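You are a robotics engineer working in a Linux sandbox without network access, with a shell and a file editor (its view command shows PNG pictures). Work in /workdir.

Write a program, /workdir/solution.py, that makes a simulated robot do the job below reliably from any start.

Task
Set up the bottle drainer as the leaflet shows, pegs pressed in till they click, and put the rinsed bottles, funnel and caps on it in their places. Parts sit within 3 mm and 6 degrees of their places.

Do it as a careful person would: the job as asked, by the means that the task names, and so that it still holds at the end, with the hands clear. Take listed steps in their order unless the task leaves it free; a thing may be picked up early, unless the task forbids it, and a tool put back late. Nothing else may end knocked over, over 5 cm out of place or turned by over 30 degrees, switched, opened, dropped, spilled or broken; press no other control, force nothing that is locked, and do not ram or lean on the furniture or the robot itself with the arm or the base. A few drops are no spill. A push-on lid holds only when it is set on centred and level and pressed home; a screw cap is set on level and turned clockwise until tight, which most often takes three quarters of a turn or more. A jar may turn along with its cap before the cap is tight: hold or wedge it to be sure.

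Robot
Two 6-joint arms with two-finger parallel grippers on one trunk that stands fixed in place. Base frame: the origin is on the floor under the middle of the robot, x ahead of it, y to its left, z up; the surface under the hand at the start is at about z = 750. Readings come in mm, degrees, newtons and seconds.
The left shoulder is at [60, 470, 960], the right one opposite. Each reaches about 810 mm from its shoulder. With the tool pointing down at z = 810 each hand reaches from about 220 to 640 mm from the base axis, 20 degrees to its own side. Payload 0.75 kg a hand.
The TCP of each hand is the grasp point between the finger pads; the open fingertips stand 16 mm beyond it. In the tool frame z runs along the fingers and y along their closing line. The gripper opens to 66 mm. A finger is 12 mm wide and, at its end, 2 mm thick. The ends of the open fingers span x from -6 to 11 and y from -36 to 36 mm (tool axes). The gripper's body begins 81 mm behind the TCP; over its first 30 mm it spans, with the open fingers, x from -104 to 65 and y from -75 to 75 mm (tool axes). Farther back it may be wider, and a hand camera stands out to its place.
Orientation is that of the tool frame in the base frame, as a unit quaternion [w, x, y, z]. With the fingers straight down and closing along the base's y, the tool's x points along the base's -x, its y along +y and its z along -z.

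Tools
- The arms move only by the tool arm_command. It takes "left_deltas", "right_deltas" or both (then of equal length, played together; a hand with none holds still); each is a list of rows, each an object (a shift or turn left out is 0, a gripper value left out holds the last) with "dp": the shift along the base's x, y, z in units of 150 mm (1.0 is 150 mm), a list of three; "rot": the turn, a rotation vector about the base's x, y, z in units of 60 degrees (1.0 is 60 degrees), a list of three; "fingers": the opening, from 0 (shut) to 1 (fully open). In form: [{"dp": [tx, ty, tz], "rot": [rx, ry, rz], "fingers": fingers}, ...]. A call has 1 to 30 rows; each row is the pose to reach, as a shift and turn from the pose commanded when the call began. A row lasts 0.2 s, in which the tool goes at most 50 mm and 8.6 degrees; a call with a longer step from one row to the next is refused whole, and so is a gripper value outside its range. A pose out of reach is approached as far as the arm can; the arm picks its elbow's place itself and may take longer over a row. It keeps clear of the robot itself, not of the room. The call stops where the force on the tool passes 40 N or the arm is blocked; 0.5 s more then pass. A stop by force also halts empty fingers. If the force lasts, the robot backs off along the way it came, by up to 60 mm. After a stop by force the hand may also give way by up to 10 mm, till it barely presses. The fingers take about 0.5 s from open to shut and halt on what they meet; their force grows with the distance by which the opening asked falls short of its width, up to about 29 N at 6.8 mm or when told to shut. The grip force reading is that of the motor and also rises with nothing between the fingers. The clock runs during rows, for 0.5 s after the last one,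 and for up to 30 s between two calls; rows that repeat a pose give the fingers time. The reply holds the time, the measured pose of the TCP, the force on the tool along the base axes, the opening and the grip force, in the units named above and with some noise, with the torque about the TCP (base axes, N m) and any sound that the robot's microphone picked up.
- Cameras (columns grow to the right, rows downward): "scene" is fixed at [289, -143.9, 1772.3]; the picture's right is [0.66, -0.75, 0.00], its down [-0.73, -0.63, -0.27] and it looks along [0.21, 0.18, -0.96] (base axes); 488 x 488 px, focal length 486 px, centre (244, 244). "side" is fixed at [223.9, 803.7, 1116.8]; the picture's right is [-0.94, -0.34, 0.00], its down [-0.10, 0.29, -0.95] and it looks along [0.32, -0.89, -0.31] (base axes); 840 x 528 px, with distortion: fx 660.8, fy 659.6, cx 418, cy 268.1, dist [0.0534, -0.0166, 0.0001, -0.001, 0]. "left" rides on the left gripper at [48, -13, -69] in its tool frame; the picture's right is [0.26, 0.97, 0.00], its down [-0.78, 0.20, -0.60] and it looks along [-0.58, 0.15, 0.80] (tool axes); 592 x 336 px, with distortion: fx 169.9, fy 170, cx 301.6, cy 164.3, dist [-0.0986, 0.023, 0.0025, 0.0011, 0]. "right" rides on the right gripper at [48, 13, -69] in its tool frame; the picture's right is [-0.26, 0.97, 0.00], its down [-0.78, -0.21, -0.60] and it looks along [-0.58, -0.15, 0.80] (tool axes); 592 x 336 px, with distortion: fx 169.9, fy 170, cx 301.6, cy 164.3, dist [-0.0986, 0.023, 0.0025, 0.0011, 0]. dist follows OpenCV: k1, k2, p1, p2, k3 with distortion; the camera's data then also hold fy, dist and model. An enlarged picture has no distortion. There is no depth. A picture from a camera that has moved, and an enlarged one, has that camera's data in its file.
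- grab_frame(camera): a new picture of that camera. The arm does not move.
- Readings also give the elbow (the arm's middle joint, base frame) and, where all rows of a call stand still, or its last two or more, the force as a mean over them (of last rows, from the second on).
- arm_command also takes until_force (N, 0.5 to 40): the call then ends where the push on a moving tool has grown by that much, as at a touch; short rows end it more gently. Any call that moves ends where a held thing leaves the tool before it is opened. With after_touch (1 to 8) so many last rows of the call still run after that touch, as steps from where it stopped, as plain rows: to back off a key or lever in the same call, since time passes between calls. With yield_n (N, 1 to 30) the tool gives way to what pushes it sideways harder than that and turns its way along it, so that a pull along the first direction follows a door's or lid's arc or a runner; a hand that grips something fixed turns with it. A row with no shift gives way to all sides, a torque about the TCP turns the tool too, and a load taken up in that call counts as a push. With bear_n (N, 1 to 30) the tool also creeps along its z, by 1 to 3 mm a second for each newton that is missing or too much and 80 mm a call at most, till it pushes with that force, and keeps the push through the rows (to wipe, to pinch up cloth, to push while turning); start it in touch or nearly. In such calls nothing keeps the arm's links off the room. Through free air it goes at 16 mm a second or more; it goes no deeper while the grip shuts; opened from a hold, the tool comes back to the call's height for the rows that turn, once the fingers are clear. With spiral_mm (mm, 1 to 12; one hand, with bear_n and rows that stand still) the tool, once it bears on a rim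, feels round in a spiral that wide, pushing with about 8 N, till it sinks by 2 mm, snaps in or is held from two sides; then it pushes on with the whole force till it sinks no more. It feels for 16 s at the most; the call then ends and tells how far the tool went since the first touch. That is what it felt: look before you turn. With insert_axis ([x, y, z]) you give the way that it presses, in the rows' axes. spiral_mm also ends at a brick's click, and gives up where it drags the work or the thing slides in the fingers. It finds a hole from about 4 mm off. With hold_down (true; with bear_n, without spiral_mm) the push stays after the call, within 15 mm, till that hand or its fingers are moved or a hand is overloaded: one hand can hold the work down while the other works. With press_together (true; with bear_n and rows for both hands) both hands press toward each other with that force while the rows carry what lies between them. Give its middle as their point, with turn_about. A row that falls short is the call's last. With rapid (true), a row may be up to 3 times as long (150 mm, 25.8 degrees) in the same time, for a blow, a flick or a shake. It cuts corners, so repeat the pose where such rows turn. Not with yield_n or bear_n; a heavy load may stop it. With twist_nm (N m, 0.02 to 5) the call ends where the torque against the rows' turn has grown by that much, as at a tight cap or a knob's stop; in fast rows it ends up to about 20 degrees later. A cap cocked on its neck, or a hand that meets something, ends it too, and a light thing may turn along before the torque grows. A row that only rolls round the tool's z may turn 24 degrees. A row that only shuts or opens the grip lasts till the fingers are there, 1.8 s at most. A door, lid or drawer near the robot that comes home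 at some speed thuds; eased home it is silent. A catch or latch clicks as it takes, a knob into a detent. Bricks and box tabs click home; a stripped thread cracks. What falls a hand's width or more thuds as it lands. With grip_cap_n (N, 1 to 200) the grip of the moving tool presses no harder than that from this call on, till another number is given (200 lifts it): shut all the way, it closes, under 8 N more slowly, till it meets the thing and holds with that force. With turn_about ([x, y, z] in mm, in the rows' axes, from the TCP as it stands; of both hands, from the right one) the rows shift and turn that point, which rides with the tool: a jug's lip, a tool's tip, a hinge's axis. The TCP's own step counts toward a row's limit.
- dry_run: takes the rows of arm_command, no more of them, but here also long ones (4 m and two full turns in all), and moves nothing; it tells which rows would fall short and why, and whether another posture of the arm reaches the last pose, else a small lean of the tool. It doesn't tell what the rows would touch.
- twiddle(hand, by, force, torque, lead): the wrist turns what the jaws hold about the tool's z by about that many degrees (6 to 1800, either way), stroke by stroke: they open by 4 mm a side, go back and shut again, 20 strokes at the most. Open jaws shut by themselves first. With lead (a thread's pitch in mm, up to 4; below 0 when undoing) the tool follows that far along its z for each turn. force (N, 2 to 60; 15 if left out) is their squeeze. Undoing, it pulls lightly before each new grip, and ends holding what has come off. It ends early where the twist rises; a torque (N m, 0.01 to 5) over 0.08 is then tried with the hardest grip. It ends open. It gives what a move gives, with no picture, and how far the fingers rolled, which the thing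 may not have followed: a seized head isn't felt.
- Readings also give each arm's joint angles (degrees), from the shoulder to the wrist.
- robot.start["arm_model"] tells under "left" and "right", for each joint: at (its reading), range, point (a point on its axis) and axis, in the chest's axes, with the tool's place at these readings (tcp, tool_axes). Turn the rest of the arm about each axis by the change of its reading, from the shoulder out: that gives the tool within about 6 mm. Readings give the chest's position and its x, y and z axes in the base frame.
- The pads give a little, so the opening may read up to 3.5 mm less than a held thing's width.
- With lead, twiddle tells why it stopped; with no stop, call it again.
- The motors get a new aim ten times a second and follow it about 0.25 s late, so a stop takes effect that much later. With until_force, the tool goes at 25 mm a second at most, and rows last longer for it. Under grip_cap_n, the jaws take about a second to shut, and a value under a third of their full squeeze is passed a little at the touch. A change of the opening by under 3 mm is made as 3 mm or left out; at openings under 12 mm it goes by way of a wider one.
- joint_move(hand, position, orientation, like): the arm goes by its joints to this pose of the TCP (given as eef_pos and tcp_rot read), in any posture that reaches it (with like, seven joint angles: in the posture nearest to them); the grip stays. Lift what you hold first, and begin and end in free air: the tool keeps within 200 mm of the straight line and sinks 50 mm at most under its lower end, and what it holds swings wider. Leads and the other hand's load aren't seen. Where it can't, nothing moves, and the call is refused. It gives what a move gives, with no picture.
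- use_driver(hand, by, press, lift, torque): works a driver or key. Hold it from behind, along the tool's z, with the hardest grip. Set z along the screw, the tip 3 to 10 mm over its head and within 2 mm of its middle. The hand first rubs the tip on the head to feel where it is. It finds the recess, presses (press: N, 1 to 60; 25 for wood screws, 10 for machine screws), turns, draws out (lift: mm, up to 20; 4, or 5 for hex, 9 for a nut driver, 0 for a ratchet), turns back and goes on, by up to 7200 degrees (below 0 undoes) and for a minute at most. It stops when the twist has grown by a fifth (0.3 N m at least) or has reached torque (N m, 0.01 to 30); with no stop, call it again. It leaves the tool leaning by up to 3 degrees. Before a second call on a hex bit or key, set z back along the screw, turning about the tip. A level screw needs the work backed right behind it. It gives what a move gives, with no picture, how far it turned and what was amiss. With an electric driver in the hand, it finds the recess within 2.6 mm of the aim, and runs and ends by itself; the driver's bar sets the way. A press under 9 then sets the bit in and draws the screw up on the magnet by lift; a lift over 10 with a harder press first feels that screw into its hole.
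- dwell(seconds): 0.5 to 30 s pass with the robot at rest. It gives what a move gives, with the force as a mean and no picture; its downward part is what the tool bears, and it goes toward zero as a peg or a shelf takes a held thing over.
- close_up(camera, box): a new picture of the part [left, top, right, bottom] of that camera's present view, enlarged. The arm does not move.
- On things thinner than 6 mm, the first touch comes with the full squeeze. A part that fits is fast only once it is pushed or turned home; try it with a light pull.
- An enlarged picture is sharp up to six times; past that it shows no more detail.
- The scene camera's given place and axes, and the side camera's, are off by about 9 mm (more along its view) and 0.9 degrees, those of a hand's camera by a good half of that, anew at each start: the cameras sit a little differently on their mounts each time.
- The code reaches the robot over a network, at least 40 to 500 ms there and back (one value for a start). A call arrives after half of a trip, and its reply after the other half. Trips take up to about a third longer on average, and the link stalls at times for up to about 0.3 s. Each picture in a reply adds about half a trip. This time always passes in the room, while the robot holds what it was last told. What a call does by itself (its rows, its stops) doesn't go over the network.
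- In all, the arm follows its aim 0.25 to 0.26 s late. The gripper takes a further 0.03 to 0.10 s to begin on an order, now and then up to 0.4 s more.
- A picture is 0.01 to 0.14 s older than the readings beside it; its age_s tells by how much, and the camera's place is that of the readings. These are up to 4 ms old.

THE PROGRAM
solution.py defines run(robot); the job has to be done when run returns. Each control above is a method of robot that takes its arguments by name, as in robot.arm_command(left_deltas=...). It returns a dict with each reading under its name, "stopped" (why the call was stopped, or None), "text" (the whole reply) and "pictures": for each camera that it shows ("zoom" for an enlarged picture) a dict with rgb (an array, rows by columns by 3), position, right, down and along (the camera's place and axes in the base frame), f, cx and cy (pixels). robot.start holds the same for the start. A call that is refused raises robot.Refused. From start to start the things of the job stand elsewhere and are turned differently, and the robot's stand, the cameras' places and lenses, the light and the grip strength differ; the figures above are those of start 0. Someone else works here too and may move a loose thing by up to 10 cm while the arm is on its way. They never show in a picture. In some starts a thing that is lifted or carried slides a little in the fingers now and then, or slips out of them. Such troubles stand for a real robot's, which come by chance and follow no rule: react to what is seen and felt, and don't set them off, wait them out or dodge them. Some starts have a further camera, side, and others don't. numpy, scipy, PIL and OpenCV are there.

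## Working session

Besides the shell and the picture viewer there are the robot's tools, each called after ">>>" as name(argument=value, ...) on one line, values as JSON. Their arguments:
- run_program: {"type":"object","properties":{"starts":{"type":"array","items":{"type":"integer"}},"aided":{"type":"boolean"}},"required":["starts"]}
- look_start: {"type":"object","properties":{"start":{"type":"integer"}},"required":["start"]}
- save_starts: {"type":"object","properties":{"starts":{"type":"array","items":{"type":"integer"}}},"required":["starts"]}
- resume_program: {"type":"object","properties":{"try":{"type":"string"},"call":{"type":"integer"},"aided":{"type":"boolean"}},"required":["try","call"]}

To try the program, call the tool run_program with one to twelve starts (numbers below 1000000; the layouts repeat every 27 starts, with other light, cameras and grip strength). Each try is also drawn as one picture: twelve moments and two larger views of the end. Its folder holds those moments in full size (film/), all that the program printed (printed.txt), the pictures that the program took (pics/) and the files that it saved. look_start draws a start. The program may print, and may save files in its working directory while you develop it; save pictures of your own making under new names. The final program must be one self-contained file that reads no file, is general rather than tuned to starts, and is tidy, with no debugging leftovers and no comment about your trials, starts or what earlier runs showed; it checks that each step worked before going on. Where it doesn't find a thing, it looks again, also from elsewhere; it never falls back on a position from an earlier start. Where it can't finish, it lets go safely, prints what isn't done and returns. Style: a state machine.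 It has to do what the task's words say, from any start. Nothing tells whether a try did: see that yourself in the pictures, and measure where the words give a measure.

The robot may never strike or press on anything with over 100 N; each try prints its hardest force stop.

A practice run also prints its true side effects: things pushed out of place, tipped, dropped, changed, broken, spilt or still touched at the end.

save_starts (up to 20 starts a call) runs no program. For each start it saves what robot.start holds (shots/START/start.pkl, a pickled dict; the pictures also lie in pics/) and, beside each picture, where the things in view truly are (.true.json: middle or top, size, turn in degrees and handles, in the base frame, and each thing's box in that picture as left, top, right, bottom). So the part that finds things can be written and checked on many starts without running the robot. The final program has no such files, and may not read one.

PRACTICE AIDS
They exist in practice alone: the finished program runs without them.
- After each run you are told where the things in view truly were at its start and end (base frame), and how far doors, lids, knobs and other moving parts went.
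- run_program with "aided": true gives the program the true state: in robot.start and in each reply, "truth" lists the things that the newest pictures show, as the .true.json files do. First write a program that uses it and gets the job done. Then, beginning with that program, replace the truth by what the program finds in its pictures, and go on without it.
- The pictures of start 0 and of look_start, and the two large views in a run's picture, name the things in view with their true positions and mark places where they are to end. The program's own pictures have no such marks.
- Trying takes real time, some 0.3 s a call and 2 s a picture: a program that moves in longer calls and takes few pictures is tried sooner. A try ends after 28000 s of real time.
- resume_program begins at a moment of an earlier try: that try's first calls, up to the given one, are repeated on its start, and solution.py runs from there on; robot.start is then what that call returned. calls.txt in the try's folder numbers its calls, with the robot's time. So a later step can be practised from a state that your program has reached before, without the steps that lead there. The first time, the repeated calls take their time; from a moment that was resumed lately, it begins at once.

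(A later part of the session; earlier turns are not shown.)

View /workdir/runs/039_start218/film.png

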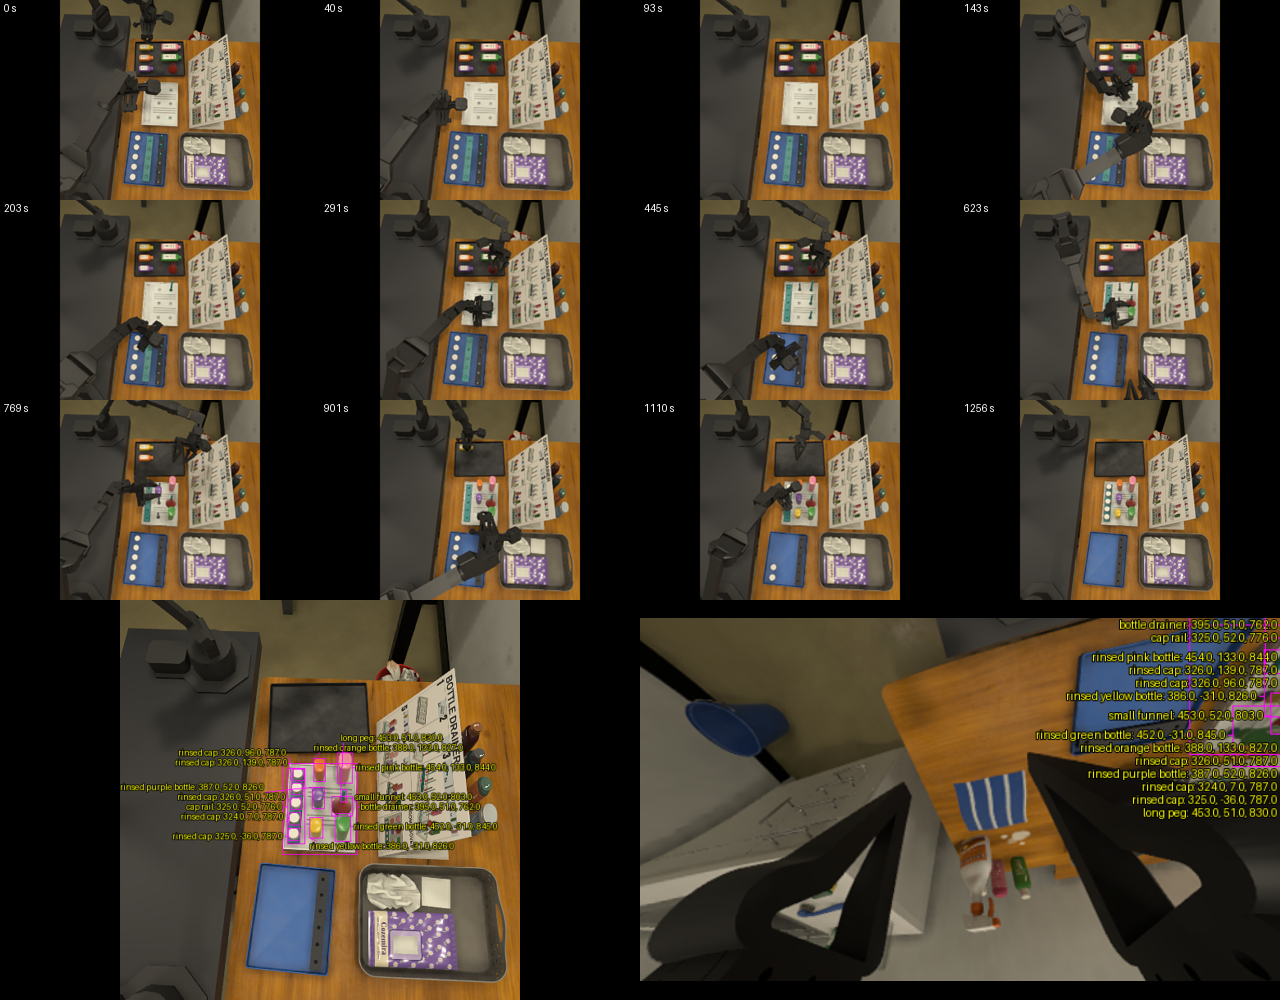

